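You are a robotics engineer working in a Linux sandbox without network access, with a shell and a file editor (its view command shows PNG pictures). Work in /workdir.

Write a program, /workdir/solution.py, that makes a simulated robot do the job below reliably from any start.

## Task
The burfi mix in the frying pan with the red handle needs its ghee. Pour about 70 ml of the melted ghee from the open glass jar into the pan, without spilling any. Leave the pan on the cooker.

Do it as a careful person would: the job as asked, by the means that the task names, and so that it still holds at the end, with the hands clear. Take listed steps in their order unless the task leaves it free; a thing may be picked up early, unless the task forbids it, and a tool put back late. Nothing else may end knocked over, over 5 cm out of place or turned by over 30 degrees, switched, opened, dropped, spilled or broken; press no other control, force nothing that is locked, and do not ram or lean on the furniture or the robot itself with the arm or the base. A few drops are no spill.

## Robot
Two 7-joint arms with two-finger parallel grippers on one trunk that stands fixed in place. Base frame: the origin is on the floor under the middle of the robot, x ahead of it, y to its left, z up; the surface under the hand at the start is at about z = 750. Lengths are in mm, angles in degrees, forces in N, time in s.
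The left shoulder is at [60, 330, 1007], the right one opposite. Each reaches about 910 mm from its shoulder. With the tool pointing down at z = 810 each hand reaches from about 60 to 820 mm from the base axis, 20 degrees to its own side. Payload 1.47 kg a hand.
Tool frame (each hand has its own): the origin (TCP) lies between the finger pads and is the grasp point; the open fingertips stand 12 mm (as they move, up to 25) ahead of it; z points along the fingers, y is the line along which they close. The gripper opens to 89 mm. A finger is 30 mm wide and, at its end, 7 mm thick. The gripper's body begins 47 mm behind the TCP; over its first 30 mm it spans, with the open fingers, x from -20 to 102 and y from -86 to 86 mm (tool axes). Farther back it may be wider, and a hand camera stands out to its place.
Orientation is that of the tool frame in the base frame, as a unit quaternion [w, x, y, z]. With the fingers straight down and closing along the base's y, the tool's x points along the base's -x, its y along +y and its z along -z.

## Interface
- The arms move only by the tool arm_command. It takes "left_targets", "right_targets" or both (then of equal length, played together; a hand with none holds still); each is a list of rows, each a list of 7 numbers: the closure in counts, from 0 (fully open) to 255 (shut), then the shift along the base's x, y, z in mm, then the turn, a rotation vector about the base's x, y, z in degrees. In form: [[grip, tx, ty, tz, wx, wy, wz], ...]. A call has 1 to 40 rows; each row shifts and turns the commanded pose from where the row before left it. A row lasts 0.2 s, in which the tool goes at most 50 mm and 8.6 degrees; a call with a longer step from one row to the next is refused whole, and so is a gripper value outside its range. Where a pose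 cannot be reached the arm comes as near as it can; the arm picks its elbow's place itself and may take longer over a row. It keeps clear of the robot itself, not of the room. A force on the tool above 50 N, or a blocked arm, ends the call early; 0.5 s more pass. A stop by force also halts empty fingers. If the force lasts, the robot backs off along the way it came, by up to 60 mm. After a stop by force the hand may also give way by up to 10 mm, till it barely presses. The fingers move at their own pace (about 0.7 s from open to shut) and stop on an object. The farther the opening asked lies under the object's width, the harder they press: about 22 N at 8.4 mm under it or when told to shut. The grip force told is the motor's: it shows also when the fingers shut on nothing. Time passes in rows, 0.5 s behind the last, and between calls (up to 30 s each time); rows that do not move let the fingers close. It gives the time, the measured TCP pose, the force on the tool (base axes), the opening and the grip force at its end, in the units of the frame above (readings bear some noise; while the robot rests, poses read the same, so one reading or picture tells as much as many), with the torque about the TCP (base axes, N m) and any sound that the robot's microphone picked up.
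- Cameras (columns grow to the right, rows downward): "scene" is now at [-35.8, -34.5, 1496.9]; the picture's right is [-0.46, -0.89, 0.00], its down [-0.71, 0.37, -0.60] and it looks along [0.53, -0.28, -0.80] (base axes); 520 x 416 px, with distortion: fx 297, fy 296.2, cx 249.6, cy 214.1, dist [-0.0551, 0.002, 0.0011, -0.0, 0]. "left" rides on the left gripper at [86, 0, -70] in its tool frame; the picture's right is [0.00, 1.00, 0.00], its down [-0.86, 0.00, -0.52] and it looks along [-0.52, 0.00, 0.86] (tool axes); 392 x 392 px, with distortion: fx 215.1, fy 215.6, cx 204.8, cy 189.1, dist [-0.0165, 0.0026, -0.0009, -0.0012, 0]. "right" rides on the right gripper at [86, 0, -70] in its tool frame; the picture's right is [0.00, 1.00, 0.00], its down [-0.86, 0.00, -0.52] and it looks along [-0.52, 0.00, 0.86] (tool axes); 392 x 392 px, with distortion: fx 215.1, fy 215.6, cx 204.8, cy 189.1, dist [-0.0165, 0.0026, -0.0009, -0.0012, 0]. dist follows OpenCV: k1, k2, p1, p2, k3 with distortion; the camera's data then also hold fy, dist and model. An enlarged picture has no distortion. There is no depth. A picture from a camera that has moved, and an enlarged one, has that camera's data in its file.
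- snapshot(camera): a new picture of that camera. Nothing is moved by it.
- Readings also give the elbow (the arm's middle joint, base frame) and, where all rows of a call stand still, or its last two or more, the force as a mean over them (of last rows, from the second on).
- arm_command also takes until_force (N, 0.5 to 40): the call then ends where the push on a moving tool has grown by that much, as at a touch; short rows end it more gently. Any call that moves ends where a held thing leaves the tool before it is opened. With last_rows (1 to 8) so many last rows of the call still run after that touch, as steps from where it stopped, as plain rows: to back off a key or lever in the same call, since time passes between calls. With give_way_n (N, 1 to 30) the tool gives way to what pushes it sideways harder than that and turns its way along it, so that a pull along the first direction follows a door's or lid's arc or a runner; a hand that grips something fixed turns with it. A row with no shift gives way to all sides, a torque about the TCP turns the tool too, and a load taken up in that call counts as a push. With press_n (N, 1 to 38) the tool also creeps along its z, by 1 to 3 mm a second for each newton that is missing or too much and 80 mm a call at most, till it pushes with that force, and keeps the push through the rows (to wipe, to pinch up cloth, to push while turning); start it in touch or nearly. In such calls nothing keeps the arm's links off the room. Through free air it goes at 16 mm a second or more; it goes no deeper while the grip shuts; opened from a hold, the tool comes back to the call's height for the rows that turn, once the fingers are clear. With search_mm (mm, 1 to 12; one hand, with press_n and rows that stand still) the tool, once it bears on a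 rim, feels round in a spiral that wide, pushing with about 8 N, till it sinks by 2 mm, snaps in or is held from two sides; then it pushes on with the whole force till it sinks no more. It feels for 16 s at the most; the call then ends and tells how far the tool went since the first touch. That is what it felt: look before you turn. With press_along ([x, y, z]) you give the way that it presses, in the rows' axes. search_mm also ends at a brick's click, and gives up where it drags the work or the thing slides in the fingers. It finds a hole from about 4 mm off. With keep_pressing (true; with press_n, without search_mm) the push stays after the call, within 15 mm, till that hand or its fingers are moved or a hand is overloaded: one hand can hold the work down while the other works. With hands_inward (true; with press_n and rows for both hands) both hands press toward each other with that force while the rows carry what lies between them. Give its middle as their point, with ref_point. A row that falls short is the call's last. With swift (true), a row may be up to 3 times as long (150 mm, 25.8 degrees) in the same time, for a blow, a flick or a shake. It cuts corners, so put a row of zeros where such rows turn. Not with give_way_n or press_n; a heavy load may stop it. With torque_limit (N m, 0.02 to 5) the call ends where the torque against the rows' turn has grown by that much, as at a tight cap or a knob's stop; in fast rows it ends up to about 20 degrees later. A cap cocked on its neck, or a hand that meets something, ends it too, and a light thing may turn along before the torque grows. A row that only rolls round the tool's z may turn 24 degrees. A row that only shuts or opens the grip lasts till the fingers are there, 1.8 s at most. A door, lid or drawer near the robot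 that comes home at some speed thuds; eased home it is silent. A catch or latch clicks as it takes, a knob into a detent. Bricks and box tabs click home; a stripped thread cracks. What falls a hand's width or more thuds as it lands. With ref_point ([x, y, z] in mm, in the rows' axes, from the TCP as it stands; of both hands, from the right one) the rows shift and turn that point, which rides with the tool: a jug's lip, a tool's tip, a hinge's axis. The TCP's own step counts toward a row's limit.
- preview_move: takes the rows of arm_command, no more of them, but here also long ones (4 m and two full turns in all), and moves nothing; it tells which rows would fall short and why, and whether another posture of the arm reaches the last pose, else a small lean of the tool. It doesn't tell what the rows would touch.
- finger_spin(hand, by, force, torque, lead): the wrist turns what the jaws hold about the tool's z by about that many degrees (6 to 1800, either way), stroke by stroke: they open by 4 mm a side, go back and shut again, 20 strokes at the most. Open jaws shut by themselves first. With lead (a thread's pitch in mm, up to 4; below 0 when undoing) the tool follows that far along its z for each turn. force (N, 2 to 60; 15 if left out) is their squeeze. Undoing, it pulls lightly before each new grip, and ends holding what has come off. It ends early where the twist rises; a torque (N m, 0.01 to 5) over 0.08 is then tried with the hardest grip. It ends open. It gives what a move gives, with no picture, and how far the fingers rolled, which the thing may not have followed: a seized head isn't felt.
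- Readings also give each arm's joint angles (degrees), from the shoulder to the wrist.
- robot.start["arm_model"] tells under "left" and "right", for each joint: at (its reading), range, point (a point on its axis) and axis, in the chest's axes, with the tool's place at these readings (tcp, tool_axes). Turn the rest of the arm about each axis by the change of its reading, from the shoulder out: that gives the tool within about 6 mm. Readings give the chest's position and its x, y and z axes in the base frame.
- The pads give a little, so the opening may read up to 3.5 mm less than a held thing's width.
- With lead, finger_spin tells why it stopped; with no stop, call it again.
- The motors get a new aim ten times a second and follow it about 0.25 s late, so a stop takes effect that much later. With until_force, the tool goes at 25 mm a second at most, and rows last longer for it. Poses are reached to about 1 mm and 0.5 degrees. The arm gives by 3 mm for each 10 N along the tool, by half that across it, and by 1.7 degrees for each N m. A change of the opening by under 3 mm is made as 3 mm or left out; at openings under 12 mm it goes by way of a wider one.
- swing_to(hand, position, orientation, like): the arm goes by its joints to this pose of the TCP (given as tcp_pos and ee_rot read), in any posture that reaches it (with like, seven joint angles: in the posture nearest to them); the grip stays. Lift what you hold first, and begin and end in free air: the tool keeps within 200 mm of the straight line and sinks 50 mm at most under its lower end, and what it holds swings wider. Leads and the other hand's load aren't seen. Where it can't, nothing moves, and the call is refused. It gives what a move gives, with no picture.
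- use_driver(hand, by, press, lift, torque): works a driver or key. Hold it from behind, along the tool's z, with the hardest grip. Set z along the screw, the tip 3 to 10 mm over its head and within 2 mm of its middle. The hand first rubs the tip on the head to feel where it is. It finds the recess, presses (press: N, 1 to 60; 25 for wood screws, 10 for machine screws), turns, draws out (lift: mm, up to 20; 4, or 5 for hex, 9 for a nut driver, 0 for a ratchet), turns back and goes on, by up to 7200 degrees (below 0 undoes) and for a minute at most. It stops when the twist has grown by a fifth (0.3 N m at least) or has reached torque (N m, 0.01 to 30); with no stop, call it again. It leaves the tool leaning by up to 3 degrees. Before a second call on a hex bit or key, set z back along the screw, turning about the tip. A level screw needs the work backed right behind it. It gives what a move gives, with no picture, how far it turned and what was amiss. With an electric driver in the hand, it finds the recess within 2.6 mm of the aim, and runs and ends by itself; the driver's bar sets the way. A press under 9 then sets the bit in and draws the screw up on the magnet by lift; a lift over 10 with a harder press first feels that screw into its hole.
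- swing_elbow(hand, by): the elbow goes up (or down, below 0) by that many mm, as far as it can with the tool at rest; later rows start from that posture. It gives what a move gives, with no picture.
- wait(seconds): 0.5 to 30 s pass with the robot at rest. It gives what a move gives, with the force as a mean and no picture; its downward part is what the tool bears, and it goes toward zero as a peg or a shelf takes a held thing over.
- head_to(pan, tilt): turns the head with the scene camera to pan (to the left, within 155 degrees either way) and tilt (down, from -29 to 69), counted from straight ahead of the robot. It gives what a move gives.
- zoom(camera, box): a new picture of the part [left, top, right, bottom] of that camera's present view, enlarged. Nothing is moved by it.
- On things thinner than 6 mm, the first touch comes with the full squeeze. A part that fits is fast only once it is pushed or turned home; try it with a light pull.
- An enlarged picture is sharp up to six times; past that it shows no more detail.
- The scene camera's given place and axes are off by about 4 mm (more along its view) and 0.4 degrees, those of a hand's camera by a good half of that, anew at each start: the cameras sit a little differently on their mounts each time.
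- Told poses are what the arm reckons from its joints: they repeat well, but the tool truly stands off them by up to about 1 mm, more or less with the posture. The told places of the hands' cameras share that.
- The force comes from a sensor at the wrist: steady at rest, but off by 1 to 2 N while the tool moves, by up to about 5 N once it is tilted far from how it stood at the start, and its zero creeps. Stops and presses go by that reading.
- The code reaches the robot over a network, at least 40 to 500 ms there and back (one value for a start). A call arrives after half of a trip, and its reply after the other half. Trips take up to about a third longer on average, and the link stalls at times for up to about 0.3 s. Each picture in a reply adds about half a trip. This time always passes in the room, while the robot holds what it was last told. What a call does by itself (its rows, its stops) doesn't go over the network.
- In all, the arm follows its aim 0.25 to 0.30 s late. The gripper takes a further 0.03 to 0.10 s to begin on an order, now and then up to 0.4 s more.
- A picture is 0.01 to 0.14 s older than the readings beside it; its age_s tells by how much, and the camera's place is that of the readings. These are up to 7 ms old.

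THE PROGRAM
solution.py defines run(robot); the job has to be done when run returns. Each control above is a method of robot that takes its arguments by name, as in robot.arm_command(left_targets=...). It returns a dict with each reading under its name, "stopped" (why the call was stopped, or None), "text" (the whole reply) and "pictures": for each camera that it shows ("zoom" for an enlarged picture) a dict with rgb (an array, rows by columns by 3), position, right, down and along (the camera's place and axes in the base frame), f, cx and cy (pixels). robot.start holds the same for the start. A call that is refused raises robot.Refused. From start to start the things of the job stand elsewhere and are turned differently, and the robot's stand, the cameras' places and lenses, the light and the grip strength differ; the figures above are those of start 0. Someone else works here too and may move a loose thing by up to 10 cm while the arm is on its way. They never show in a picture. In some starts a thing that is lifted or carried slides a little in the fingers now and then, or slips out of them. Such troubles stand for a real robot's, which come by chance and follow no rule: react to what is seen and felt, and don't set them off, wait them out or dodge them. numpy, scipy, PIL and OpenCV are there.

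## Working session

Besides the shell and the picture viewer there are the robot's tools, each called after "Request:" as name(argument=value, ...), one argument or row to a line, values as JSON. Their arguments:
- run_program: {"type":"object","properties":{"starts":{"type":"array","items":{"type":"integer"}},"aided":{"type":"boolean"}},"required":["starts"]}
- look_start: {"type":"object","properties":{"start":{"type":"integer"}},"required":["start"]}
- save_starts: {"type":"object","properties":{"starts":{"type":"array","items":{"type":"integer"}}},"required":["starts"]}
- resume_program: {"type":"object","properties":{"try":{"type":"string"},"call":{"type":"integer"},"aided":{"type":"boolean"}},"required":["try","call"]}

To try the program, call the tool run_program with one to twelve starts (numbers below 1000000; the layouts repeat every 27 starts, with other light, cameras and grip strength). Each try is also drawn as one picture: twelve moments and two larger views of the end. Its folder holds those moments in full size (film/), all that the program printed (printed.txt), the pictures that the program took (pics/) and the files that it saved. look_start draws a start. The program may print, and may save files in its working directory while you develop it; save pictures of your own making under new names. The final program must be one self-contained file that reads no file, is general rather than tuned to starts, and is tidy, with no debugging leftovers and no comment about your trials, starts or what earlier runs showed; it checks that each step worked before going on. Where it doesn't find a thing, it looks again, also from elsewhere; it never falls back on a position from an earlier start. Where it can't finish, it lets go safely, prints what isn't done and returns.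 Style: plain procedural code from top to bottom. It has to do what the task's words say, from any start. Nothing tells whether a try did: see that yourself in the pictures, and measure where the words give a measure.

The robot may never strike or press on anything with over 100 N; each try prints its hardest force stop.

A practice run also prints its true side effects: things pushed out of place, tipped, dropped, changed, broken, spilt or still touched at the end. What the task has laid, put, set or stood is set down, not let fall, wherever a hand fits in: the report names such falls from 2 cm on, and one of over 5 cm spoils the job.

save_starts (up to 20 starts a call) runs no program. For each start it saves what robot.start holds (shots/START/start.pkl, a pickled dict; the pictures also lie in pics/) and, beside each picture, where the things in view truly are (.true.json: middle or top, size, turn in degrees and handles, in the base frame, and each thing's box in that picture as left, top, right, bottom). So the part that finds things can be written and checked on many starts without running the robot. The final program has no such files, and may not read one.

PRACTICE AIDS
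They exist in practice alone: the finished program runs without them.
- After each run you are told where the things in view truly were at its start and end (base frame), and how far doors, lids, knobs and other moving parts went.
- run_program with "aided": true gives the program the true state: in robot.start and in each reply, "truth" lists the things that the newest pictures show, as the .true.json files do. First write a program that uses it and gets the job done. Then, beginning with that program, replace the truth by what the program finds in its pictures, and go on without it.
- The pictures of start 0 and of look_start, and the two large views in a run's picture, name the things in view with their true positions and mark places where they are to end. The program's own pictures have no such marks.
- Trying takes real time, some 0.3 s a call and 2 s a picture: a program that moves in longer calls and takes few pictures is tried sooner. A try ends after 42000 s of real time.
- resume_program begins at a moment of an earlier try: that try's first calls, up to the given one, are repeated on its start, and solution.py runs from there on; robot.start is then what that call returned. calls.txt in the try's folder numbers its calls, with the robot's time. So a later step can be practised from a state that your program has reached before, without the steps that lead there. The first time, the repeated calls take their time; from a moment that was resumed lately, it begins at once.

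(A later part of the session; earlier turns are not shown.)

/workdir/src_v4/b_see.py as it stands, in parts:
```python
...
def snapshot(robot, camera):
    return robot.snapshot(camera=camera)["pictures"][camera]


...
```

View /workdir/pics/m1.png

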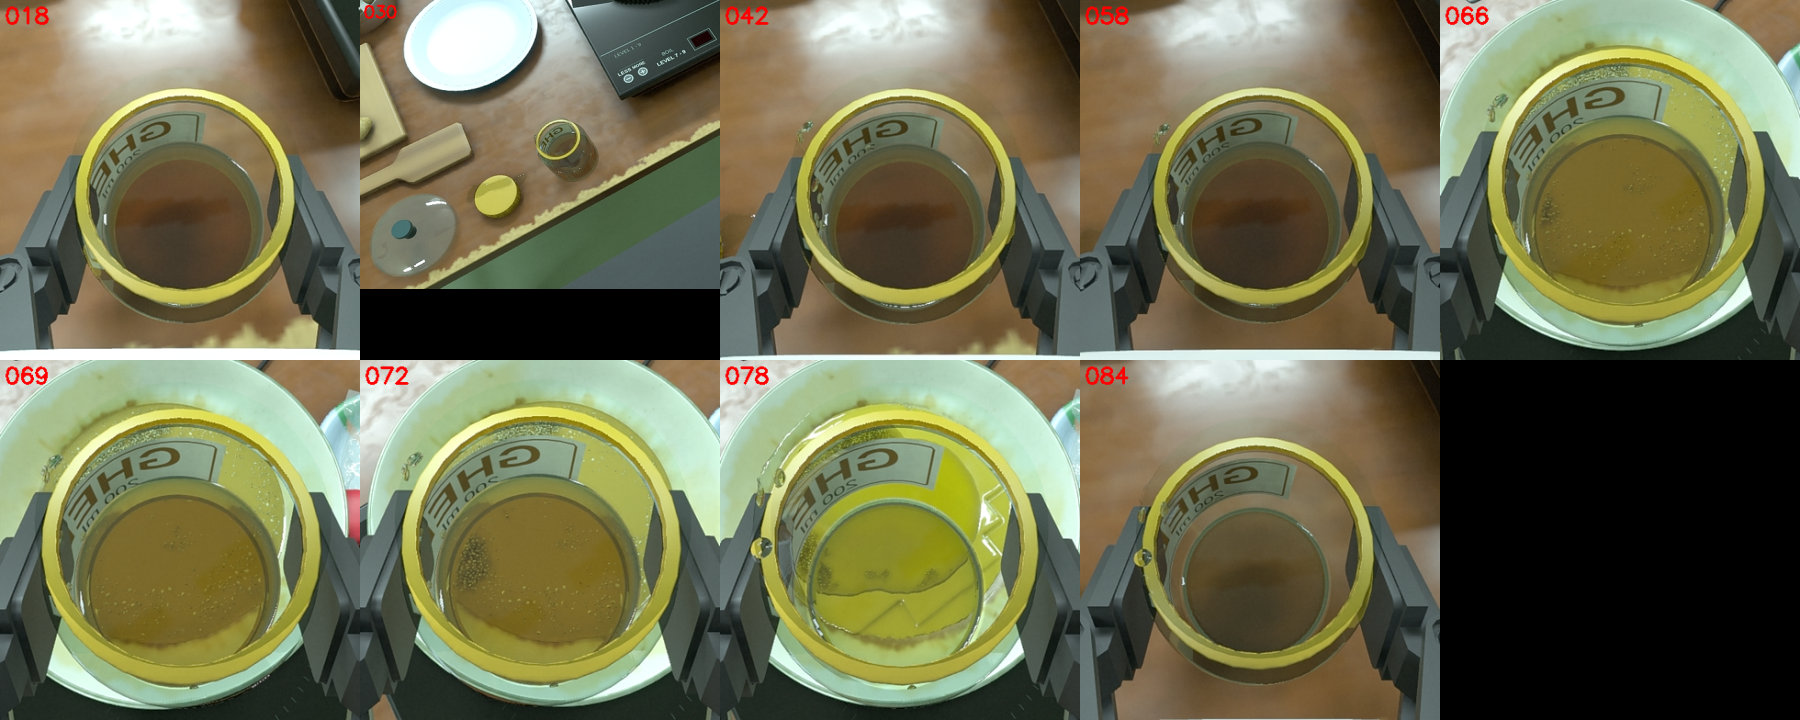

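View /workdir/runs/043_start2022/film.png

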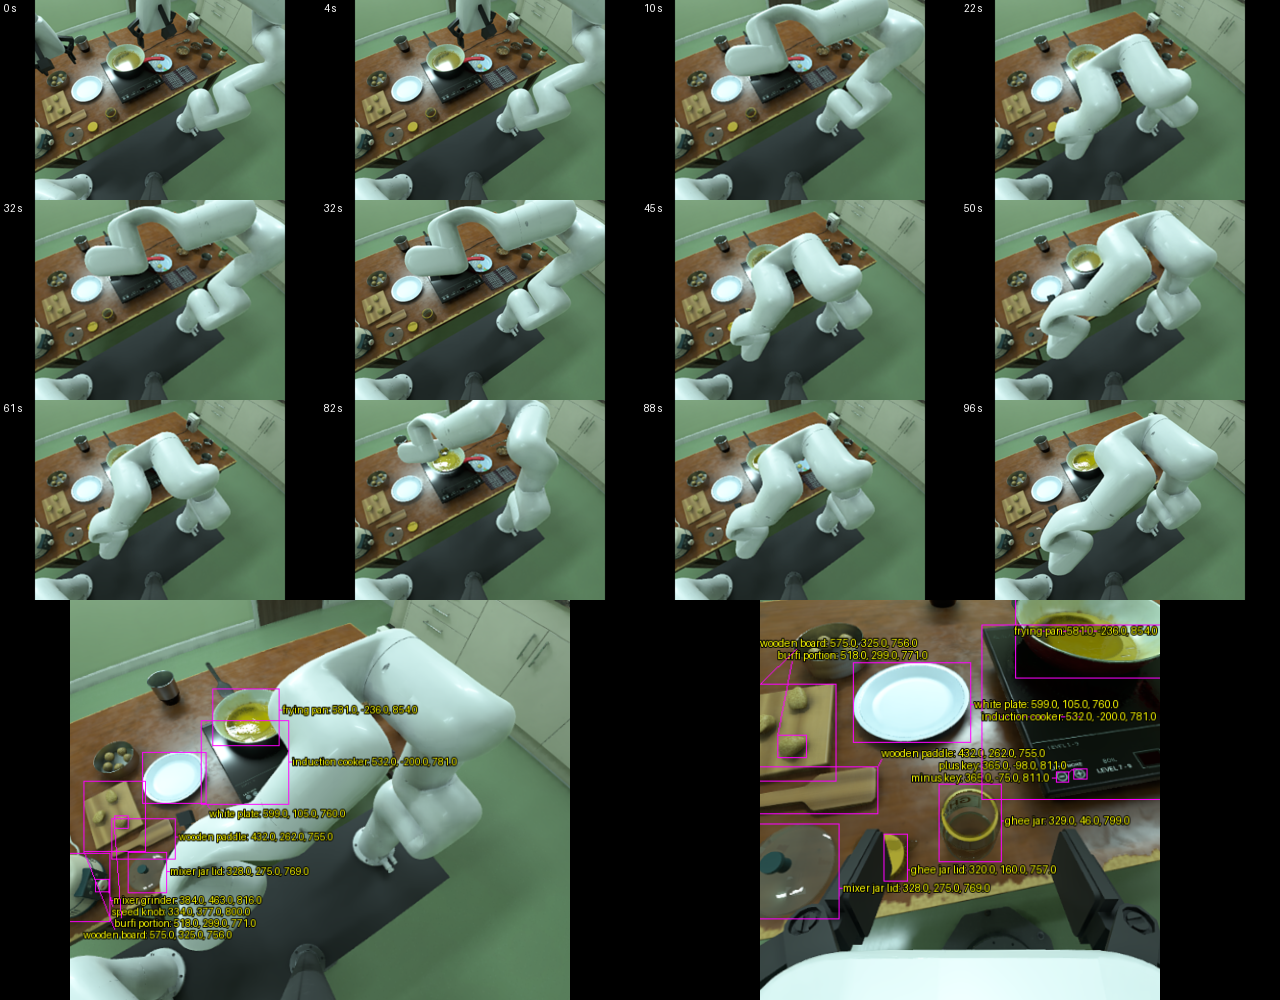

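```bash
cd /workdir && cat src/a_head.py && cat src/c_move.py
```

```text
"""Pour about 70 ml of ghee from the open jar into the frying pan, then put the jar back.

The right hand takes the jar from the side, so that its camera looks down through the mouth.
The size of the liquid's disc in that view gives the level, and the level gives the tilt at
which just the dose runs out. Lengths are in mm, angles in degrees, volumes in ml.
A pose is a pair of a position and a rotation. The jar's own pose is that of the yellow ring
on its neck, with z along its axis and x pointing away from the hand.
"""
import cv2
import numpy as np
from scipy.ndimage import binary_opening, gaussian_filter, gaussian_filter1d, label, white_tophat
from scipy.signal import fftconvolve
from scipy.spatial.distance import cdist
from scipy.spatial.transform import Rotation

DOSE = 70.0
DOSE_MARGIN = 9.0
TOP_UP_ALLOWANCE = 3.0  # a thin stream leaves less ghee standing over the lip than a full one
TABLE_Z = 750.0

# The jar, with heights counted from its foot.
JAR_RADIUS = 34.0
JAR_HEIGHT = 98.0
FLOOR_HEIGHT = 3.7
SHOULDER_HEIGHT = 66.0
NECK_HEIGHT = 79.0
BORE_RADIUS = 31.5
NECK_RADIUS = 23.5
RING_HEIGHT = 83.0
RING_RADIUS = 27.3
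RING_OUTER_RADIUS = 28.85
ML_PER_MM = np.pi * BORE_RADIUS ** 2 / 1000
LIP_HEAD = 4.3  # how deep the ghee stands over the lip at the end of a pour

# The pan and the cooker.
PAN_RADIUS = 131.0
RIM_Z = TABLE_Z + 107
HANDLE_Z = TABLE_Z + 132
COOKER_Z = TABLE_Z + 62

# The hand and its ways.
OPEN, SHUT = 0, 255
ROW_TIME = 0.2
GRASP_PITCH = 31.0
GRASP_HEIGHT = 53.0
PALM_MARGIN = 5.5  # how far the TCP stays short of the jar's axis
MOST_SLIDE = 13.0  # a jar that has slid farther in the fingers is taken anew before it is tipped
STANDOFF = 70.0
HOVER = 90.0
RING_Z = TABLE_Z + RING_HEIGHT
CARRY_RING_Z = RIM_Z + 105 + RING_HEIGHT
POUR_HEADINGS = (-35, -20, -50, -5, -65)
POUR_SIDE = 84.0  # the jar tips this far to the left of the hand's heading, so that it lies on a jaw
FLOW_ROWS = 9
HOLD_ROWS = 10
FOOT_CLEARANCE = 13.0
LOOK_SETBACK = 80.0  # how far the upright jar stays short of the pan's middle, to leave the rim in view
LOWEST_FROM_TILT = 56.0
RIGHT_SHOULDER = np.array([60.0, -330.0])
LEFT_PARK = np.array([330.0, 520.0, 1150.0])
READY_POSITION = np.array([380.0, -100.0, 1050.0])
READY_POSTURE = [65, 10, 0, 130, -50, 65, 140]
SEARCH_SPOTS = [(x, y) for x in (330, 570) for y in (60, -180, 300, -420)]
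KNUCKLES = [(-20, -86, -47), (-20, 86, -47)]  # the corners of the hand that hang lowest in a pour
# Half of the open hand's outline from above: ahead of the jar's axis, and to its side.
HAND_OUTLINE = [(24, 45), (24, 58), (0, 66), (-25, 78), (-50, 88), (-80, 88), (-110, 88), (-140, 88)]

# The least share of a circle that has to show as an edge.
PAN_SCORE = 0.2
RING_SCORE = 0.3
SURFACE_SCORE = 0.25

UP = np.array([0.0, 0.0, 1.0])
AROUND = np.linspace(0, 2 * np.pi, 120, endpoint=False)
SPOKES = np.column_stack([np.cos(AROUND), np.sin(AROUND), np.zeros_like(AROUND)])


class Trouble(Exception):
    """A step did not work."""


# ---------------------------------------------------------------- moving

def tool_turn(heading, pitch):
    """Fingers pointing along heading and by pitch below level, with the camera on top."""
    return Rotation.from_euler("ZYZ", [heading, 90 + pitch, 180], degrees=True)


def jar_turn(heading, tilt=0.0):
    """A jar that leans by tilt toward heading."""
    return Rotation.from_euler("ZY", [heading, tilt], degrees=True)


def hand_pose(state, hand="right"):
    return np.array(state[f"{hand}_tcp_pos"]), Rotation.from_quat(np.roll(state[f"{hand}_ee_rot"], -1))


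def raised(pose, height):
    return pose[0] + height * UP, pose[1]


def rows_along(pose, path, grip, speed, rate):
    """Rows from pose through the poses of path, within speed (mm/s) and rate (degrees/s)."""
    rows = []
    for goal in path:
        shift, turn = goal[0] - pose[0], (goal[1] * pose[1].inv()).as_rotvec(degrees=True)
        seconds = max(np.linalg.norm(shift) / speed, np.linalg.norm(turn) / rate)
        count = max(1, int(np.ceil(seconds / ROW_TIME - 0.05)))
        rows += [[grip, *(np.concatenate([shift, turn]) / count).tolist()]] * count
        pose = goal
    return rows


def play(robot, rows, hand="right", **options):
    for first in range(0, len(rows), 40):
        state = robot.arm_command(**{f"{hand}_targets": rows[first:first + 40]}, **options)
        if state["stopped"]:
            break
    return state


def check_arrival(state, goal, hand="right"):
    position, turn = hand_pose(state, hand)
    if state["stopped"]:
        raise Trouble(f"the arm was {state['stopped']}")
    if np.linalg.norm(position - goal[0]) > 6 or np.degrees((turn * goal[1].inv()).magnitude()) > 2:
        raise Trouble(f"the {hand} hand did not get to {goal[0].round()}")


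def move(robot, state, path, grip, speed=150.0, rate=30.0, **options):
    """Take the right hand through the poses of path, and make sure that it got there."""
    state = play(robot, rows_along(hand_pose(state), path, grip, speed, rate), **options)
    check_arrival(state, path[-1])
    return state


def in_reach(robot, state, path, grip):
    rows = rows_along(hand_pose(state), path, grip, 400.0, 50.0)
    return "fall short" not in robot.preview_move(right_targets=rows)["text"]


def set_grip(robot, grip):
    return robot.arm_command(right_targets=[[grip, 0, 0, 0, 0, 0, 0]])


def read_state(robot):
    return robot.wait(seconds=0.5)


def holds_jar(state, least_width=2 * NECK_RADIUS - 5):
    """Whether the fingers are shut on the jar, be it only on its neck."""
    return least_width < state["right_opening"] < 2 * JAR_RADIUS + 3 and state["right_grasp_force"] > 8


def park_left_arm(robot):
    start = hand_pose(robot.start, "left")
    goal = LEFT_PARK, start[1]
    check_arrival(play(robot, rows_along(start, [goal], OPEN, 200.0, 30.0), "left"), goal, "left")


def swing_to_ready(robot):
    """Bring the empty right hand high over the table, in the posture that the job needs."""
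    turn = tool_turn(-20, 50)
    state = robot.swing_to(hand="right", position=READY_POSITION.tolist(),
                           orientation=np.roll(turn.as_quat(), 1).tolist(), like=READY_POSTURE)
    check_arrival(state, (READY_POSITION, turn))
    return state


def withdraw(robot):
    """Back the empty hand away from whatever is between its fingers, and lift it clear."""
    state = read_state(robot)
    position, turn = hand_pose(state)
    clear_z = TABLE_Z + JAR_HEIGHT + 80
    if position[2] < TABLE_Z + JAR_HEIGHT + 20:
        state = set_grip(robot, OPEN)
        back = max(0.0, min(STANDOFF, 2 * (TABLE_Z + GRASP_HEIGHT + 40 - position[2])))
        position = position - turn.apply([0, 0, back])
    path = [(position, turn), (np.array([*position[:2], max(position[2], clear_z)]), turn)]
    return play(robot, rows_along(hand_pose(state), path, OPEN, 100.0, 30.0))
```

```bash
cd /workdir && cat src/d_job.py
```

```text
# ---------------------------------------------------------------- the steps of the job

def search_table(robot, find, height, reach):
    """Look over the table piece by piece, with the head's camera and then with the hand's."""
    for camera in ("scene", "right"):
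        for spot in SEARCH_SPOTS:
            point = np.array([*spot, height], float)
            found = find(close_up(robot, camera, point, reach + 35), point, reach)
            if found is not None:
                return found
    return None


def survey(robot):
    """The pan's middle, the jar's ring, and points of all that stands tall near the jar."""
    pan = jar = None
    for look in range(3):
        picture = snapshot(robot, "scene")
        seen = find_pan(picture, np.mean(SEARCH_SPOTS, axis=0), 400)
        if pan is None and seen is not None and len(find_red_handle(picture, seen)) > 10:
            pan = seen
            obstacles = np.vstack([pan + PAN_RADIUS * SPOKES, find_red_handle(picture, pan),
                                   find_cooker(picture, pan)])
        if jar is None:
            jar = search_table(robot, find_jar, RING_Z, 150)
        if pan is not None and jar is not None:
            return pan, jar, obstacles
        state = swing_to_ready(robot)
        robot.head_to(pan=-20 * look, tilt=55)
        if look:
            move(robot, state, [(READY_POSITION + [0, -250, 50], hand_pose(state)[1])], OPEN)
    raise Trouble("the pan with the red handle was not found" if pan is None else "the jar was not found")


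def grasp_poses(jar, heading):
    """The hand hovering, standing off, and around the jar."""
    turn = tool_turn(heading, GRASP_PITCH)
    grasp = np.array([*jar[:2], TABLE_Z + GRASP_HEIGHT]) - turn.apply([0, 0, PALM_MARGIN])
    standoff = grasp - turn.apply([0, 0, STANDOFF]), turn
    return [raised(standoff, HOVER), standoff, (grasp, turn)]


def choose_heading(robot, state, jar, obstacles, ruled_out):
    """A way to the jar that keeps clear of the cooker and the pan, and that the arm can follow."""
    outward = jar[:2] - RIGHT_SHOULDER
    easiest = np.degrees(np.arctan2(outward[1], outward[0])) - 65
    outline = np.array([(ahead, side * across, 0) for ahead, across in HAND_OUTLINE for side in (-1, 1)])

    def merit(heading):
        hand = jar + jar_turn(heading).apply(outline)
        return min(cdist(hand[:, :2], obstacles[:, :2]).min(), 30) - 0.15 * abs(heading - easiest)

    for heading in sorted(range(-60, 51, 5), key=merit, reverse=True):
        if all(abs(heading - other) > 5 for other in ruled_out):
            poses = grasp_poses(jar, heading)
            if in_reach(robot, state, poses + [raised(poses[-1], CARRY_RING_Z - RING_Z)], OPEN):
                return heading
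    raise Trouble("the jar stands where the hand cannot take it")


def reach_for_jar(robot, state, jar, heading):
    """Put the open hand around the jar in stages, looking after each.

    Gives the last sighting of the jar, or None, and whether the hand is around it.
    """
    for stage, allowed in enumerate((25, 25, 9)):
        guard = {"until_force": 6} if stage else {}
        state = move(robot, state, [grasp_poses(jar, heading)[stage]], OPEN, **guard)
        seen = find_jar(snapshot(robot, "right"), jar, 130)
        if seen is None or np.linalg.norm(seen - jar) > allowed:
            return seen, False
        if stage and np.linalg.norm(seen - jar) > 2.5:
            state = move(robot, state, [grasp_poses(seen, heading)[stage]], OPEN, until_force=6)
        jar = seen
    return jar, True


def pick_up_jar(robot, hold, jar, obstacles):
    """Take the jar and lift it. Notes in hold its pose in the tool's frame, and where it stood."""
    state = swing_to_ready(robot)
    ruled_out = []
    for _ in range(8):
        if jar is None:
            state = swing_to_ready(robot)
            jar = search_table(robot, find_jar, RING_Z, 150)
            if jar is None:
                raise Trouble("the jar is no longer to be seen standing on the table")
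        heading = choose_heading(robot, state, jar, obstacles, ruled_out)
        try:
            jar, around = reach_for_jar(robot, state, jar, heading)
        except Trouble:
            ruled_out.append(heading)
            around = False
        if around:
            state = set_grip(robot, SHUT)
            ring = find_held_ring(close_up(robot, "right", jar, 45), jar)
            if holds_jar(state, 2 * JAR_RADIUS - 7) and ring is not None:
                position, turn = hand_pose(state)
                hold["ring"] = hold["ring_as_taken"] = turn.inv().apply(ring - position)
                hold["turn"] = tool_turn(0, GRASP_PITCH).inv()
                hold["home"] = ring, jar_turn(heading)
                lifted = raised((position, turn), CARRY_RING_Z - RING_Z)
                state = play(robot, rows_along((position, turn), [lifted], SHUT, 80.0, 30.0))
                if holds_jar(state):
                    return state
        state = withdraw(robot)
    raise Trouble("the jar could not be taken")


def jar_pose(state, hold):
    position, turn = hand_pose(state)
    return position + turn.apply(hold["ring"]), turn * hold["turn"]


def hand_for(hold, pose):
    """The hand's pose that puts the held jar in this pose."""
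    turn = pose[1] * hold["turn"].inv()
    return pose[0] - turn.apply(hold["ring"]), turn


def pouring_pose(hold, pan, heading, tilt):
    """The jar well clear of the pan while upright; as it tilts, its lip comes down over the pan's middle."""
    leaning = jar_turn(heading + POUR_SIDE, tilt)
    turn = leaning * jar_turn(-POUR_SIDE)
    lip = leaning.apply([NECK_RADIUS + 2, 0, JAR_HEIGHT - RING_HEIGHT])
    foot_z = leaning.apply([JAR_RADIUS, 0, -RING_HEIGHT])[2]
    position, hand = hand_for(hold, (np.zeros(3), turn))
    knuckle_z = (position + hand.apply(KNUCKLES))[:, 2].min()
    low = np.array([*(pan - lip)[:2], RIM_Z - min(foot_z - FOOT_CLEARANCE, knuckle_z)])
    high = np.array([*pan[:2], CARRY_RING_Z]) - jar_turn(heading).apply([LOOK_SETBACK, 0, 0])
    return high + (low - high) * min(tilt / LOWEST_FROM_TILT, 1) ** 2, turn


def pouring_path(hold, pan, heading, tilts):
    return [hand_for(hold, pouring_pose(hold, pan, heading, tilt)) for tilt in tilts]


def carrying_path(state, hold, goal):
    """Poses of the hand that right the jar and take it up, level across, and down to goal."""
    ring, turn = jar_pose(state, hold)
    upright = jar_turn(turn.as_euler("ZXY", degrees=True)[0])
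    way = [(np.array([*ring[:2], CARRY_RING_Z]), upright), (np.array([*goal[0][:2], CARRY_RING_Z]), goal[1]), goal]
    return [hand_for(hold, pose) for pose in way]


def bring_over_pan(robot, state, hold, pan):
    """Hold the jar upright over the pan where it now stands. Gives the state, the pan and the heading."""
    for _ in range(5):
        for heading in POUR_HEADINGS:
            path = carrying_path(state, hold, pouring_pose(hold, pan, heading, 0))
            if in_reach(robot, state, path + pouring_path(hold, pan, heading, range(20, 101, 20)), SHUT):
                break
        else:
            raise Trouble("the arm cannot tilt the jar over the pan")
        state = move(robot, state, path, SHUT)
        seen = find_pan(snapshot(robot, "right"), pan, 130)
        if seen is None:
            seen = find_pan(snapshot(robot, "scene"), pan, 200)
        if seen is None:
            back = path[-1][0] - jar_turn(heading).apply([100, 0, 0]), path[-1][1]
            state = move(robot, state, [back], SHUT)
            seen = find_pan(snapshot(robot, "right"), pan, 200)
            pan = pan if seen is None else seen
        elif np.linalg.norm(seen - pan) < 25:
            return state, seen, heading
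        else:
            pan = seen
    raise Trouble("the pan is no longer to be seen")


def fetch_jar(robot, hold, jar, pan, obstacles):
    """Pick the jar up and bring it over the pan; look for it anew if it is lost on the way."""
    for _ in range(3):
        state = pick_up_jar(robot, hold, jar, obstacles)
        try:
            return bring_over_pan(robot, state, hold, pan)
        except Trouble:
            if holds_jar(read_state(robot)):
                raise
            withdraw(robot)
            jar = None
    raise Trouble("the jar keeps slipping out of the hand")


def look_into_jar(robot, state, hold):
    """The ml in the upright jar, or None. Also notes in hold how the jar has slid and turned."""
    if not holds_jar(state):
        raise Trouble("the jar has slipped out of the hand")
    position, turn = hand_pose(state)
    expected, lean = jar_pose(state, hold)
    picture = close_up(robot, "right", expected - 12 * UP, 42)
    ring = find_held_ring(picture, expected)
    if ring is None:
        return None
    hold["ring"] = turn.inv().apply(ring - position)
    surface = find_surface(picture, ring)
    if surface is None:
        return None
    forward, _, up = lean.inv().apply(ring - surface)
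    hold["turn"] = hold["turn"] * jar_turn(0, np.degrees(np.arctan2(forward, up)))
    return (RING_HEIGHT - np.hypot(forward, up) - FLOOR_HEIGHT) * ML_PER_MM


def measure_ghee(robot, state, hold, pan, heading, least):
    """Right the jar and look into it from slightly different places until three looks agree."""
    readings = []
    for aside in (0, 12, -12, 6, -6, 18, -18, 0):
        position, turn = pouring_path(hold, pan, heading, [0])[0]
        state = move(robot, state, [(position + turn.apply([0, aside, 0]), turn)], SHUT, speed=40.0)
        volume = look_into_jar(robot, state, hold)
        if volume is not None and volume > least:
            readings.append(volume)
            alike = [other for other in readings if abs(other - volume) < 5]
            if len(alike) >= 3:
                return state, np.mean(alike)
    raise Trouble(f"no sure reading of the level shows over {least:.0f} ml in the jar")


def kept_at(tilt):
    """The ml that stay in the jar at this tilt."""
    heights = np.arange(FLOOR_HEIGHT + 1.5, JAR_HEIGHT)
    radii = np.interp(heights, [SHOULDER_HEIGHT, NECK_HEIGHT], [BORE_RADIUS, NECK_RADIUS])
    weir = JAR_HEIGHT if tilt < 90 else NECK_HEIGHT
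    angle = np.radians(tilt)
    chord = NECK_RADIUS - (LIP_HEAD + (weir - heights) * np.cos(angle)) / np.sin(angle)
    chord = np.clip(chord / radii, -1, 1)
    return np.sum(radii ** 2 * (np.arccos(chord) - chord * np.sqrt(1 - chord ** 2))) / 1000


def tilt_that_keeps(volume):
    tilts = np.arange(108.0, 30.0, -0.5)
    return float(np.interp(volume, [kept_at(tilt) for tilt in tilts], tilts))


def tip_and_return(robot, state, hold, pan, heading, before, after):
    """Tilt briskly to the brink, gently on till after ml stay, let it run out, and right the jar."""
    brink, last = tilt_that_keeps(before) - 6, tilt_that_keeps(after)
    tilts = [*np.linspace(0, brink, 13)[1:], *np.linspace(brink, last, FLOW_ROWS + 1)[1:],
             *[last] * HOLD_ROWS, *np.linspace(last, 0, 13)[1:]]
    return move(robot, state, pouring_path(hold, pan, heading, tilts), SHUT, speed=200.0, rate=40.0)


def set_down(robot, hold):
    """Carry the jar to where it stood, and lower it till it is felt and seen to be down."""
    home = hold["home"]
    for _ in range(4):
        state = read_state(robot)
        if not holds_jar(state):
            return
        if np.linalg.norm(jar_pose(state, hold)[0] - home[0]) > 50:
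            path = carrying_path(state, hold, raised(home, 40))
            state = play(robot, rows_along(hand_pose(state), path, SHUT, 200.0, 30.0))
            if np.linalg.norm(hand_pose(state)[0] - path[-1][0]) > 10:
                continue
        rows = rows_along(hand_pose(state), [hand_for(hold, raised(home, -12))], SHUT, 25.0, 10.0)
        state = play(robot, rows, until_force=3.5)
        ring = find_held_ring(close_up(robot, "right", home[0], 45), home[0])
        if state["stopped"] and (ring is None or ring[2] < home[0][2] + 6):
            return
    if jar_pose(state, hold)[0][2] > home[0][2] + 35:
        raise Trouble("the jar cannot be brought down to the table, so the hand keeps hold of it")


def put_back(robot, hold):
    """Set the jar down in its place and take the hand clear. Gives where its ring is then seen."""
    set_down(robot, hold)
    withdraw(robot)
    place = hold["home"][0]
    for camera in ("right", "scene"):
        seen = find_jar(snapshot(robot, camera), place, 130)
        if seen is not None and np.linalg.norm(seen - place) < 40:
            return seen
    raise Trouble("the jar is not seen standing where it was set down")


def pour_dose(robot, hold, jar, pan, obstacles):
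    """Fetch the jar, pour the dose, read the level again, and add to it if it is short. Gives the ml poured."""
    state, pan, heading = fetch_jar(robot, hold, jar, pan, obstacles)
    state, full = measure_ghee(robot, state, hold, pan, heading, DOSE - DOSE_MARGIN)
    left = full
    for allowance in (0, TOP_UP_ALLOWANCE, TOP_UP_ALLOWANCE):
        if np.linalg.norm(hold["ring"] - hold["ring_as_taken"]) > MOST_SLIDE:
            jar = put_back(robot, hold)
            state, pan, heading = fetch_jar(robot, hold, jar, pan, obstacles)
            look_into_jar(robot, state, hold)
        seen = find_pan(snapshot(robot, "right"), pan, 130)
        if seen is None or np.linalg.norm(seen - pan) > 20:
            state, pan, heading = bring_over_pan(robot, state, hold, pan if seen is None else seen)
        state = tip_and_return(robot, state, hold, pan, heading, left, full - DOSE + allowance)
        left = look_into_jar(robot, state, hold)
        if left is None or abs(full - left - DOSE) > DOSE_MARGIN:
            state, left = measure_ghee(robot, state, hold, pan, heading, 0)
        if full - left > DOSE - DOSE_MARGIN:
            break
    return full - left


def run(robot):
    hold = {}
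    try:
        park_left_arm(robot)
        pan, jar, obstacles = survey(robot)
        poured = pour_dose(robot, hold, jar, pan, obstacles)
        verdict = "Poured" if abs(poured - DOSE) <= DOSE_MARGIN else "Not done as asked: poured"
        print(f"{verdict} about {poured:.0f} ml of ghee into the pan.")
    except (Trouble, robot.Refused) as trouble:
        print(f"Not done: the dose of ghee is not in the pan for certain; {trouble}.")
    try:
        if hold:
            put_back(robot, hold)
    except (Trouble, robot.Refused) as trouble:
        print(f"Not done: putting the jar back; {trouble}.")
```

```bash
cd /workdir && ls runs | tail -14 && cat runs/043_start2022/calls.txt | cut -c1-260 | head -80
```

```text
042_start5
042_start9
043_start2012
043_start2013
043_start2014
043_start2015
043_start2016
043_start2017
043_start2018
043_start2019
043_start2020
043_start2021
043_start2022
043_start2023
1 3.6 s arm_command
2 3.7 s snapshot
3 3.9 s snapshot
4 4.0 s zoom
5 9.7 s swing_to
6 9.8 s preview_move
7 12.0 s arm_command
8 12.1 s snapshot
9 16.4 s arm_command
10 16.5 s snapshot
11 20.0 s arm_command
12 20.1 s snapshot
13 21.8 s arm_command
14 21.9 s snapshot
15 22.0 s zoom
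16 24.0 s arm_command
17 24.1 s preview_move
18 25.8 s arm_command
19 26.9 s wait
20 28.0 s wait
21 29.6 s arm_command
22 31.0 s swing_to
23 31.9 s swing_to
24 32.0 s snapshot
25 32.2 s zoom
26 32.4 s preview_move
27 34.6 s arm_command
28 34.7 s snapshot
29 39.1 s arm_command
30 39.2 s snapshot
31 42.6 s arm_command
32 42.8 s snapshot
33 44.6 s arm_command
34 44.7 s snapshot
35 44.9 s zoom
36 47.2 s arm_command
37 48.3 s wait
38 49.9 s arm_command
39 50.0 s preview_move
40 51.1 s arm_command
41 51.2 s snapshot
42 55.5 s arm_command
43 55.6 s snapshot
44 59.1 s arm_command
45 59.2 s snapshot
46 60.5 s arm_command
47 60.6 s snapshot
48 60.8 s zoom
49 64.3 s arm_command
50 64.4 s preview_move
51 67.9 s arm_command
52 68.0 s snapshot
53 69.3 s arm_command
54 69.4 s snapshot
55 69.5 s zoom
56 70.7 s arm_command
57 70.8 s snapshot
58 71.0 s zoom
59 72.4 s arm_command
60 72.5 s snapshot
61 72.6 s zoom
62 72.9 s snapshot
63 81.6 s arm_command
64 82.8 s arm_command
65 82.9 s snapshot
66 83.1 s zoom
67 84.3 s wait
68 88.0 s arm_command
69 90.5 s arm_command
70 90.6 s snapshot
71 90.8 s zoom
72 92.0 s wait
73 93.3 s arm_command
74 95.7 s arm_command
75 95.8 s snapshot
```

```bash
cd /workdir && cat src/b_see.py && cat exp.py
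```

```text
# ---------------------------------------------------------------- pictures

def project(picture, points):
    """Pixels (column, row) of points of the base frame."""
    ray = np.asarray(points, float) - picture["position"]
    depth = np.maximum(ray @ picture["along"], 1.0)
    x, y = ray @ picture["right"] / depth, ray @ picture["down"] / depth
    if picture.get("dist") is not None:
        k1, k2, p1, p2, k3 = picture["dist"]
        r2 = np.minimum(x * x + y * y, 2.5)
        gain = 1 + r2 * (k1 + r2 * (k2 + r2 * k3))
        x, y = (x * gain + 2 * p1 * x * y + p2 * (r2 + 2 * x * x),
                y * gain + 2 * p2 * x * y + p1 * (r2 + 2 * y * y))
    return np.stack([picture["cx"] + picture["f"] * x,
                     picture["cy"] + picture.get("fy", picture["f"]) * y], axis=-1)


def colours_at(picture, points):
    """Colours at a two-dimensional array of points; not a number where they are out of view."""
    pixels = project(picture, points).astype(np.float32)
    return cv2.remap(picture["rgb"].astype(np.float32), pixels[..., 0], pixels[..., 1],
                     cv2.INTER_LINEAR, borderValue=(np.nan,) * 3)


def level_grid(centre, reach, step):
    """A square of points on the level plane through centre."""
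    side = np.arange(-reach, reach + step / 2, step)
    x, y = np.meshgrid(side, side, indexing="ij")
    return centre + np.stack([x, y, np.zeros_like(x)], axis=-1)


def circle_mean(image, radius):
    """For each pixel, the image's mean on the circle of that radius around it."""
    side = np.arange(-int(radius) - 2, int(radius) + 3)
    kernel = np.maximum(1 - abs(np.hypot(*np.meshgrid(side, side)) - radius), 0)
    return fftconvolve(image.astype(float), kernel / kernel.sum(), mode="same")


def yellowness(colours):
    """About 0.6 on the jar's ring and under 0.3 on wood, in bright and in dim light."""
    red, green, blue = np.moveaxis(colours, -1, 0)
    return (np.minimum(red, green) - blue) / (np.maximum(red, green) + 20)


def radial_step(values, half):
    """Outer minus inner value, half samples to either side along each spoke."""
    padded = np.pad(values, [(0, 0), (half, half)] + [(0, 0)] * (values.ndim - 2), mode="edge")
    return padded[:, 2 * half:] - padded[:, :-2 * half]


def ring_edge(colours):
    """High at the outer edge of a yellow band about 30 samples wide."""
    change = np.tanh(np.linalg.norm(radial_step(np.log(colours + 15), 3), axis=-1) / 0.8)
    yellow = np.clip((yellowness(colours) - 0.25) / 0.2, 0, 1)
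    inner_edge = np.max([np.roll(change, width, axis=1) for width in range(24, 38, 2)], axis=0)
    return np.sqrt(change * inner_edge) * np.minimum(np.roll(yellow, 8, axis=1), np.roll(yellow, 18, axis=1))


def ghee_edge(colours):
    """High where the dark liquid inside gives way to a lighter background outside."""
    shade = np.log(colours[..., 0] + colours[..., 1] + 20)
    return np.tanh(np.maximum(radial_step(shade, 6), -0.05) / 0.6)


def rim_edge(colours):
    """High where the pan's pale lining inside gives way to something darker outside."""
    shade = np.log(colours[..., 1] + 15)
    return np.tanh(np.maximum(-radial_step(shade, 2), -0.1) / 0.4)


def fit_circle(picture, edge, centre, smallest, largest, slack, step):
    """The level circle within slack of centre that has the most edge: centre, radius, score."""
    centre = np.array(centre, float)
    for slack, pitch in ((slack, max(slack / 10, step)), (max(slack / 8, 3 * step), step / 2)):
        pad = int(np.ceil(2 * slack / step)) + 40
        count = int((largest - smallest) / step) + 1
        radii = smallest + step * np.arange(-pad, count + pad)
        field = edge(colours_at(picture, centre + radii[:, None] * SPOKES[:, None]))
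        field = gaussian_filter1d(np.nan_to_num(field), max(0.5 * pitch / step, 1.0), axis=1)
        shifts = level_grid(np.zeros(3), slack, pitch).reshape(-1, 3)
        along = shifts @ SPOKES.T
        across2 = (shifts ** 2).sum(axis=1)[:, None] - along ** 2
        offsets = np.rint((along - across2 / (smallest + largest)) / step).astype(int)
        windows = np.lib.stride_tricks.sliding_window_view(field, count, axis=1)
        votes = windows[np.arange(len(SPOKES)), np.clip(offsets + pad, 0, 2 * pad)].mean(axis=1)
        shift, index = np.unravel_index(np.argmax(votes), votes.shape)
        centre += shifts[shift]
        radius, score = smallest + step * index, float(votes[shift, index])
        if 0 < index < count - 1:
            before, after = votes[shift, index - 1], votes[shift, index + 1]
            radius += step * (after - before) / (2 * (2 * score - before - after) + 1e-9)
        smallest, largest = radius - max(slack / 8, 4 * step), radius + max(slack / 8, 4 * step)
    return centre, radius, score


def at_true_size(picture, centre, radius, true_radius):
    """Where on its line of sight a circle of known size lies."""
    return picture["position"] + (centre - picture["position"]) * true_radius / radius


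def through_ring(picture, ring):
    """The picture with everything blanked that is not seen through the jar's mouth."""
    mouth = np.zeros(picture["rgb"].shape[:2], np.uint8)
    outline = project(picture, ring + (NECK_RADIUS + 1) * SPOKES)
    cv2.fillPoly(mouth, [np.rint(outline).astype(np.int32)], 1)
    return {**picture, "rgb": np.where(mouth[..., None] > 0, picture["rgb"], np.nan)}


def snapshot(robot, camera):
    return robot.snapshot(camera=camera)["pictures"][camera]


def close_up(robot, camera, point, reach):
    """An enlarged picture of what lies within reach of point, or the whole view."""
    picture = snapshot(robot, camera)
    size = np.array(picture["rgb"].shape[1::-1])
    depth = max((point - picture["position"]) @ picture["along"], 1.0)
    half = reach * picture["f"] / depth * size / size[1]
    if (2 * half >= size).any():
        return picture
    middle = np.clip(project(picture, point), half, size - half)
    box = [int(value) for value in (*(middle - half), *(middle + half))]
    return robot.zoom(camera=camera, box=box)["pictures"]["zoom"]


# ---------------------------------------------------------------- finding things

def find_jar(picture, near, reach):
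    """The middle of the ring of the jar that stands on the table, or None."""
    grid = level_grid(np.array([*near[:2], RING_Z]), reach + JAR_RADIUS, 1.0)
    yellow = gaussian_filter(np.nan_to_num(yellowness(colours_at(picture, grid))), 0.7)
    thin_lines = white_tophat(yellow, footprint=np.hypot(*np.mgrid[-4:5, -4:5]) < 4.5)
    thin_lines = np.clip((thin_lines - 0.03) / 0.12, 0, 1)
    votes = np.max([circle_mean(thin_lines, RING_RADIUS * scale) for scale in (0.92, 1.0, 1.08)], axis=0)
    best = np.unravel_index(np.argmax(votes), votes.shape)
    if votes[best] < 0.55:
        return None
    return fit_circle(picture, ring_edge, grid[best], 24.5, 33.5, 4, 0.1)[0]


def find_pan(picture, near, reach):
    """The middle of the pan's rim, or None."""
    step = 3.0
    grid = level_grid(np.array([*near[:2], RIM_Z]), reach + PAN_RADIUS + 15, step)
    red, green, blue = np.moveaxis(colours_at(picture, grid), -1, 0)
    pale = (green > 0.85 * red) & (green > blue + 4) & (green > 60)
    votes = circle_mean(pale, (PAN_RADIUS - 8) / step) - circle_mean(pale, (PAN_RADIUS + 8) / step)
    best = np.unravel_index(np.argmax(votes), votes.shape)
    centre, _, score = fit_circle(picture, rim_edge, grid[best], PAN_RADIUS - 7, PAN_RADIUS + 7, 15, 1.0)
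    return centre if score > PAN_SCORE else None


def find_red_handle(picture, pan):
    """Points of the red handle of the pan; there are none if it does not show."""
    grid = level_grid(np.array([*pan[:2], HANDLE_Z]), 2.3 * PAN_RADIUS, 4.0)
    red, green, blue = np.moveaxis(colours_at(picture, grid), -1, 0)
    is_red = (red > 2.2 * green + 8) & (red > 50) & (blue > 0.75 * green)
    return grid[is_red & (np.linalg.norm(grid - pan, axis=-1) > PAN_RADIUS)]


def find_cooker(picture, pan):
    """Points of the cooker's top: the dark block that the pan stands on."""
    grid = level_grid(np.array([*pan[:2], COOKER_Z]), 3 * PAN_RADIUS, 5.0)
    colours = np.stack([colours_at(picture, grid - drop * UP) for drop in (0, COOKER_Z - TABLE_Z)])
    red, green, blue = np.moveaxis(colours, -1, 0)
    wood = (red > 1.2 * green) & (green > 1.25 * blue) & (green > 20)
    solid = ((green < 70) & ~wood).all(axis=0)
    solid |= np.linalg.norm((grid - pan)[..., :2], axis=-1) < PAN_RADIUS - 20
    labels, _ = label(binary_opening(solid, np.ones((3, 3))))
    return grid[labels == labels[len(grid) // 2, len(grid) // 2]]


def find_held_ring(picture, near):
    """The middle of the ring of the jar in the hand, or None."""
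    centre, radius, score = fit_circle(picture, ring_edge, near, 22, 35, 12, 0.1)
    return at_true_size(picture, centre, radius, RING_OUTER_RADIUS) if score > RING_SCORE else None


def find_surface(picture, ring):
    """The middle of the ghee's surface, seen through the mouth against a light ground, or None."""
    inside, ahead = through_ring(picture, ring), np.cross(UP, picture["right"])
    centre, radius, score = fit_circle(inside, ghee_edge, ring - 55 * UP, 26, 41, 7, 0.1)
    for shift in (11, -11):
        leaning = fit_circle(inside, ghee_edge, ring - 55 * UP + shift * ahead, 26, 41, 7, 0.1)
        if leaning[2] > score + 0.05:
            centre, radius, score = leaning
    return at_true_size(picture, centre, radius, BORE_RADIUS) if score > SURFACE_SCORE else None
import pickle,sys
# usage: exp.py "2:A=1,B=2" ...  -> writes solution.py (dev build)
cases={}
ALL=''
for a in sys.argv[1:]:
    if a[0]=='*': ALL='globals().update(dict(%s))\n'%a[2:];continue
    n,_,k=a.partition(':');s=pickle.load(open(f'shots/{n}/start.pkl','rb'))
    cases[tuple(round(v) for v in s['right_tcp_pos']+s['left_tcp_pos']+[s['pictures']['scene']['f']*10])]=eval('dict(%s)'%k)
src=''.join(open('src/%s.py'%n).read() for n in('a_head','b_see','c_move','d_job'))+open('dev.py').read()
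src+='''
CASES=%r
WAIT=0;CAL=0;SHORT=0;DRY=0
def setup(robot):
    global tip_and_return
    s=robot.start;key=np.array(s['right_tcp_pos']+s['left_tcp_pos']+[s['pictures']['scene']['f']*10])
    if CASES:
        best=min(CASES,key=lambda k:np.linalg.norm(key-k))
        if np.linalg.norm(key-best)<3: globals().update(CASES[best]);print(CASES[best])
    plain=tip_and_return
    def tip_and_return(robot,state,hold,pan,heading,before,after):
        global SHORT,DOSE
        if DRY:
            DOSE=0;return state
        after+=SHORT;SHORT=0
        if not CAL: return plain(robot,state,hold,pan,heading,before,after)
        spot=np.array([*CAL,pan[2]])
        state=move(robot,state,pouring_path(hold,spot,heading,[0]),SHUT)
        state=plain(robot,state,hold,spot,heading,before,after)
        return move(robot,state,pouring_path(hold,pan,heading,[0]),SHUT)
    if WATCH:
        global put_back
        inner=tip_and_return
        def tip_and_return(robot,state,hold,pan,heading,before,after):
            state=inner(robot,state,hold,pan,heading,before,after)
            back=np.array([*pan[:2],CARRY_RING_Z+20])-jar_turn(heading).apply([150,0,0]),jar_turn(heading)
            state=move(robot,state,carrying_path(state,hold,back)[:2],SHUT,speed=200.)
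            P=[]
            for k in range(WATCH):
                p=close_up(robot,'right',pan-35*UP,125);P.append((state['clock'],{k:p.get(k) for k in('rgb','position','right','down','along','f','cx','cy')}))
                state=robot.wait(seconds=.5)
            pickle.dump((pan,P),open('w.pkl','wb'))
            raise Trouble('watched')
    if SPECK:
        global survey
        old=survey
        def survey(robot):
            out=old(robot);DEV['pan']=out[0];shoot(robot,'a');return out
SPECK=0;WATCH=0
def shoot(robot,tag):
    t=tool_turn(0,90)
    try: robot.swing_to(hand='right',position=[330,-620,1150],orientation=np.roll(t.as_quat(),1).tolist(),like=robot.start['right_joint angles'])
    except robot.Refused as e: print(e)
    P=[close_up(robot,'scene',np.array([*DEV['pan'][:2],812])+[dx,dy,0],150) for dx in(-140,140) for dy in(-140,140)]
    pickle.dump((DEV['pan'],[{k:p[k] for k in('rgb','position','right','down','along','f','cx','cy')} for p in P]),open(tag+'.pkl','wb'))
def finish(robot):
    if SPECK: swing_to_ready(robot);shoot(robot,'b')
    for _ in range(WAIT//20): robot.wait(seconds=20)
'''%cases
open('solution.py','w').write(src+ALL)
```

```bash
cd /workdir && cat dev.py; cat > solution.py <<'E'
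def run(robot):
    s=robot.start
    print(s['text'])
    print('stopped:',s['stopped'])
    r=robot.snapshot(camera='right')
    r=robot.wait(seconds=0.5)
    print(r['text'])
    r=robot.snapshot(camera='right')
    r=robot.wait(seconds=1.5)
    print(r['text'])
    r=robot.snapshot(camera='right')
E
```

```text
import pickle, traceback
DEV = {"log": []}
class Spy:
    def __init__(self, robot):
        self.r, self.start, self.Refused = robot, robot.start, robot.Refused
    def __getattr__(self, name):
        def call(**kw):
            out = getattr(self.r, name)(**kw)
            DEV["clock"] = out.get("clock", DEV.get("clock"))
            DEV["log"].append((name, kw, {k: v for k, v in out.items() if k != "pictures"}))
            return out
        return call
def spy(name):
    f = globals()[name]
    def g(*a, **k):
        try: out = f(*a, **k)
        except Trouble as t:
            DEV["log"].append(("!" + name, DEV.get("clock"), str(t))); raise
        DEV["log"].append(("=" + name, DEV.get("clock"), out[1:] if name in ("measure_ghee", "bring_over_pan") else None if name in ("tip_and_return", "move", "survey", "pick_up_jar") else out))
        return out
    globals()[name] = g
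_run = run
def run(robot):
    setup(robot)
    for n in ("find_jar", "find_pan", "find_held_ring", "find_surface", "choose_heading", "look_into_jar", "measure_ghee", "tip_and_return", "bring_over_pan", "move", "tilt_that_keeps", "put_back", "pick_up_jar"): spy(n)
    try:
        _run(Spy(robot)); finish(Spy(robot))
    except Exception: print(traceback.format_exc()[-500:])
    finally: pickle.dump(DEV["log"], open("dev.pkl", "wb"))
def finish(robot): pass
```

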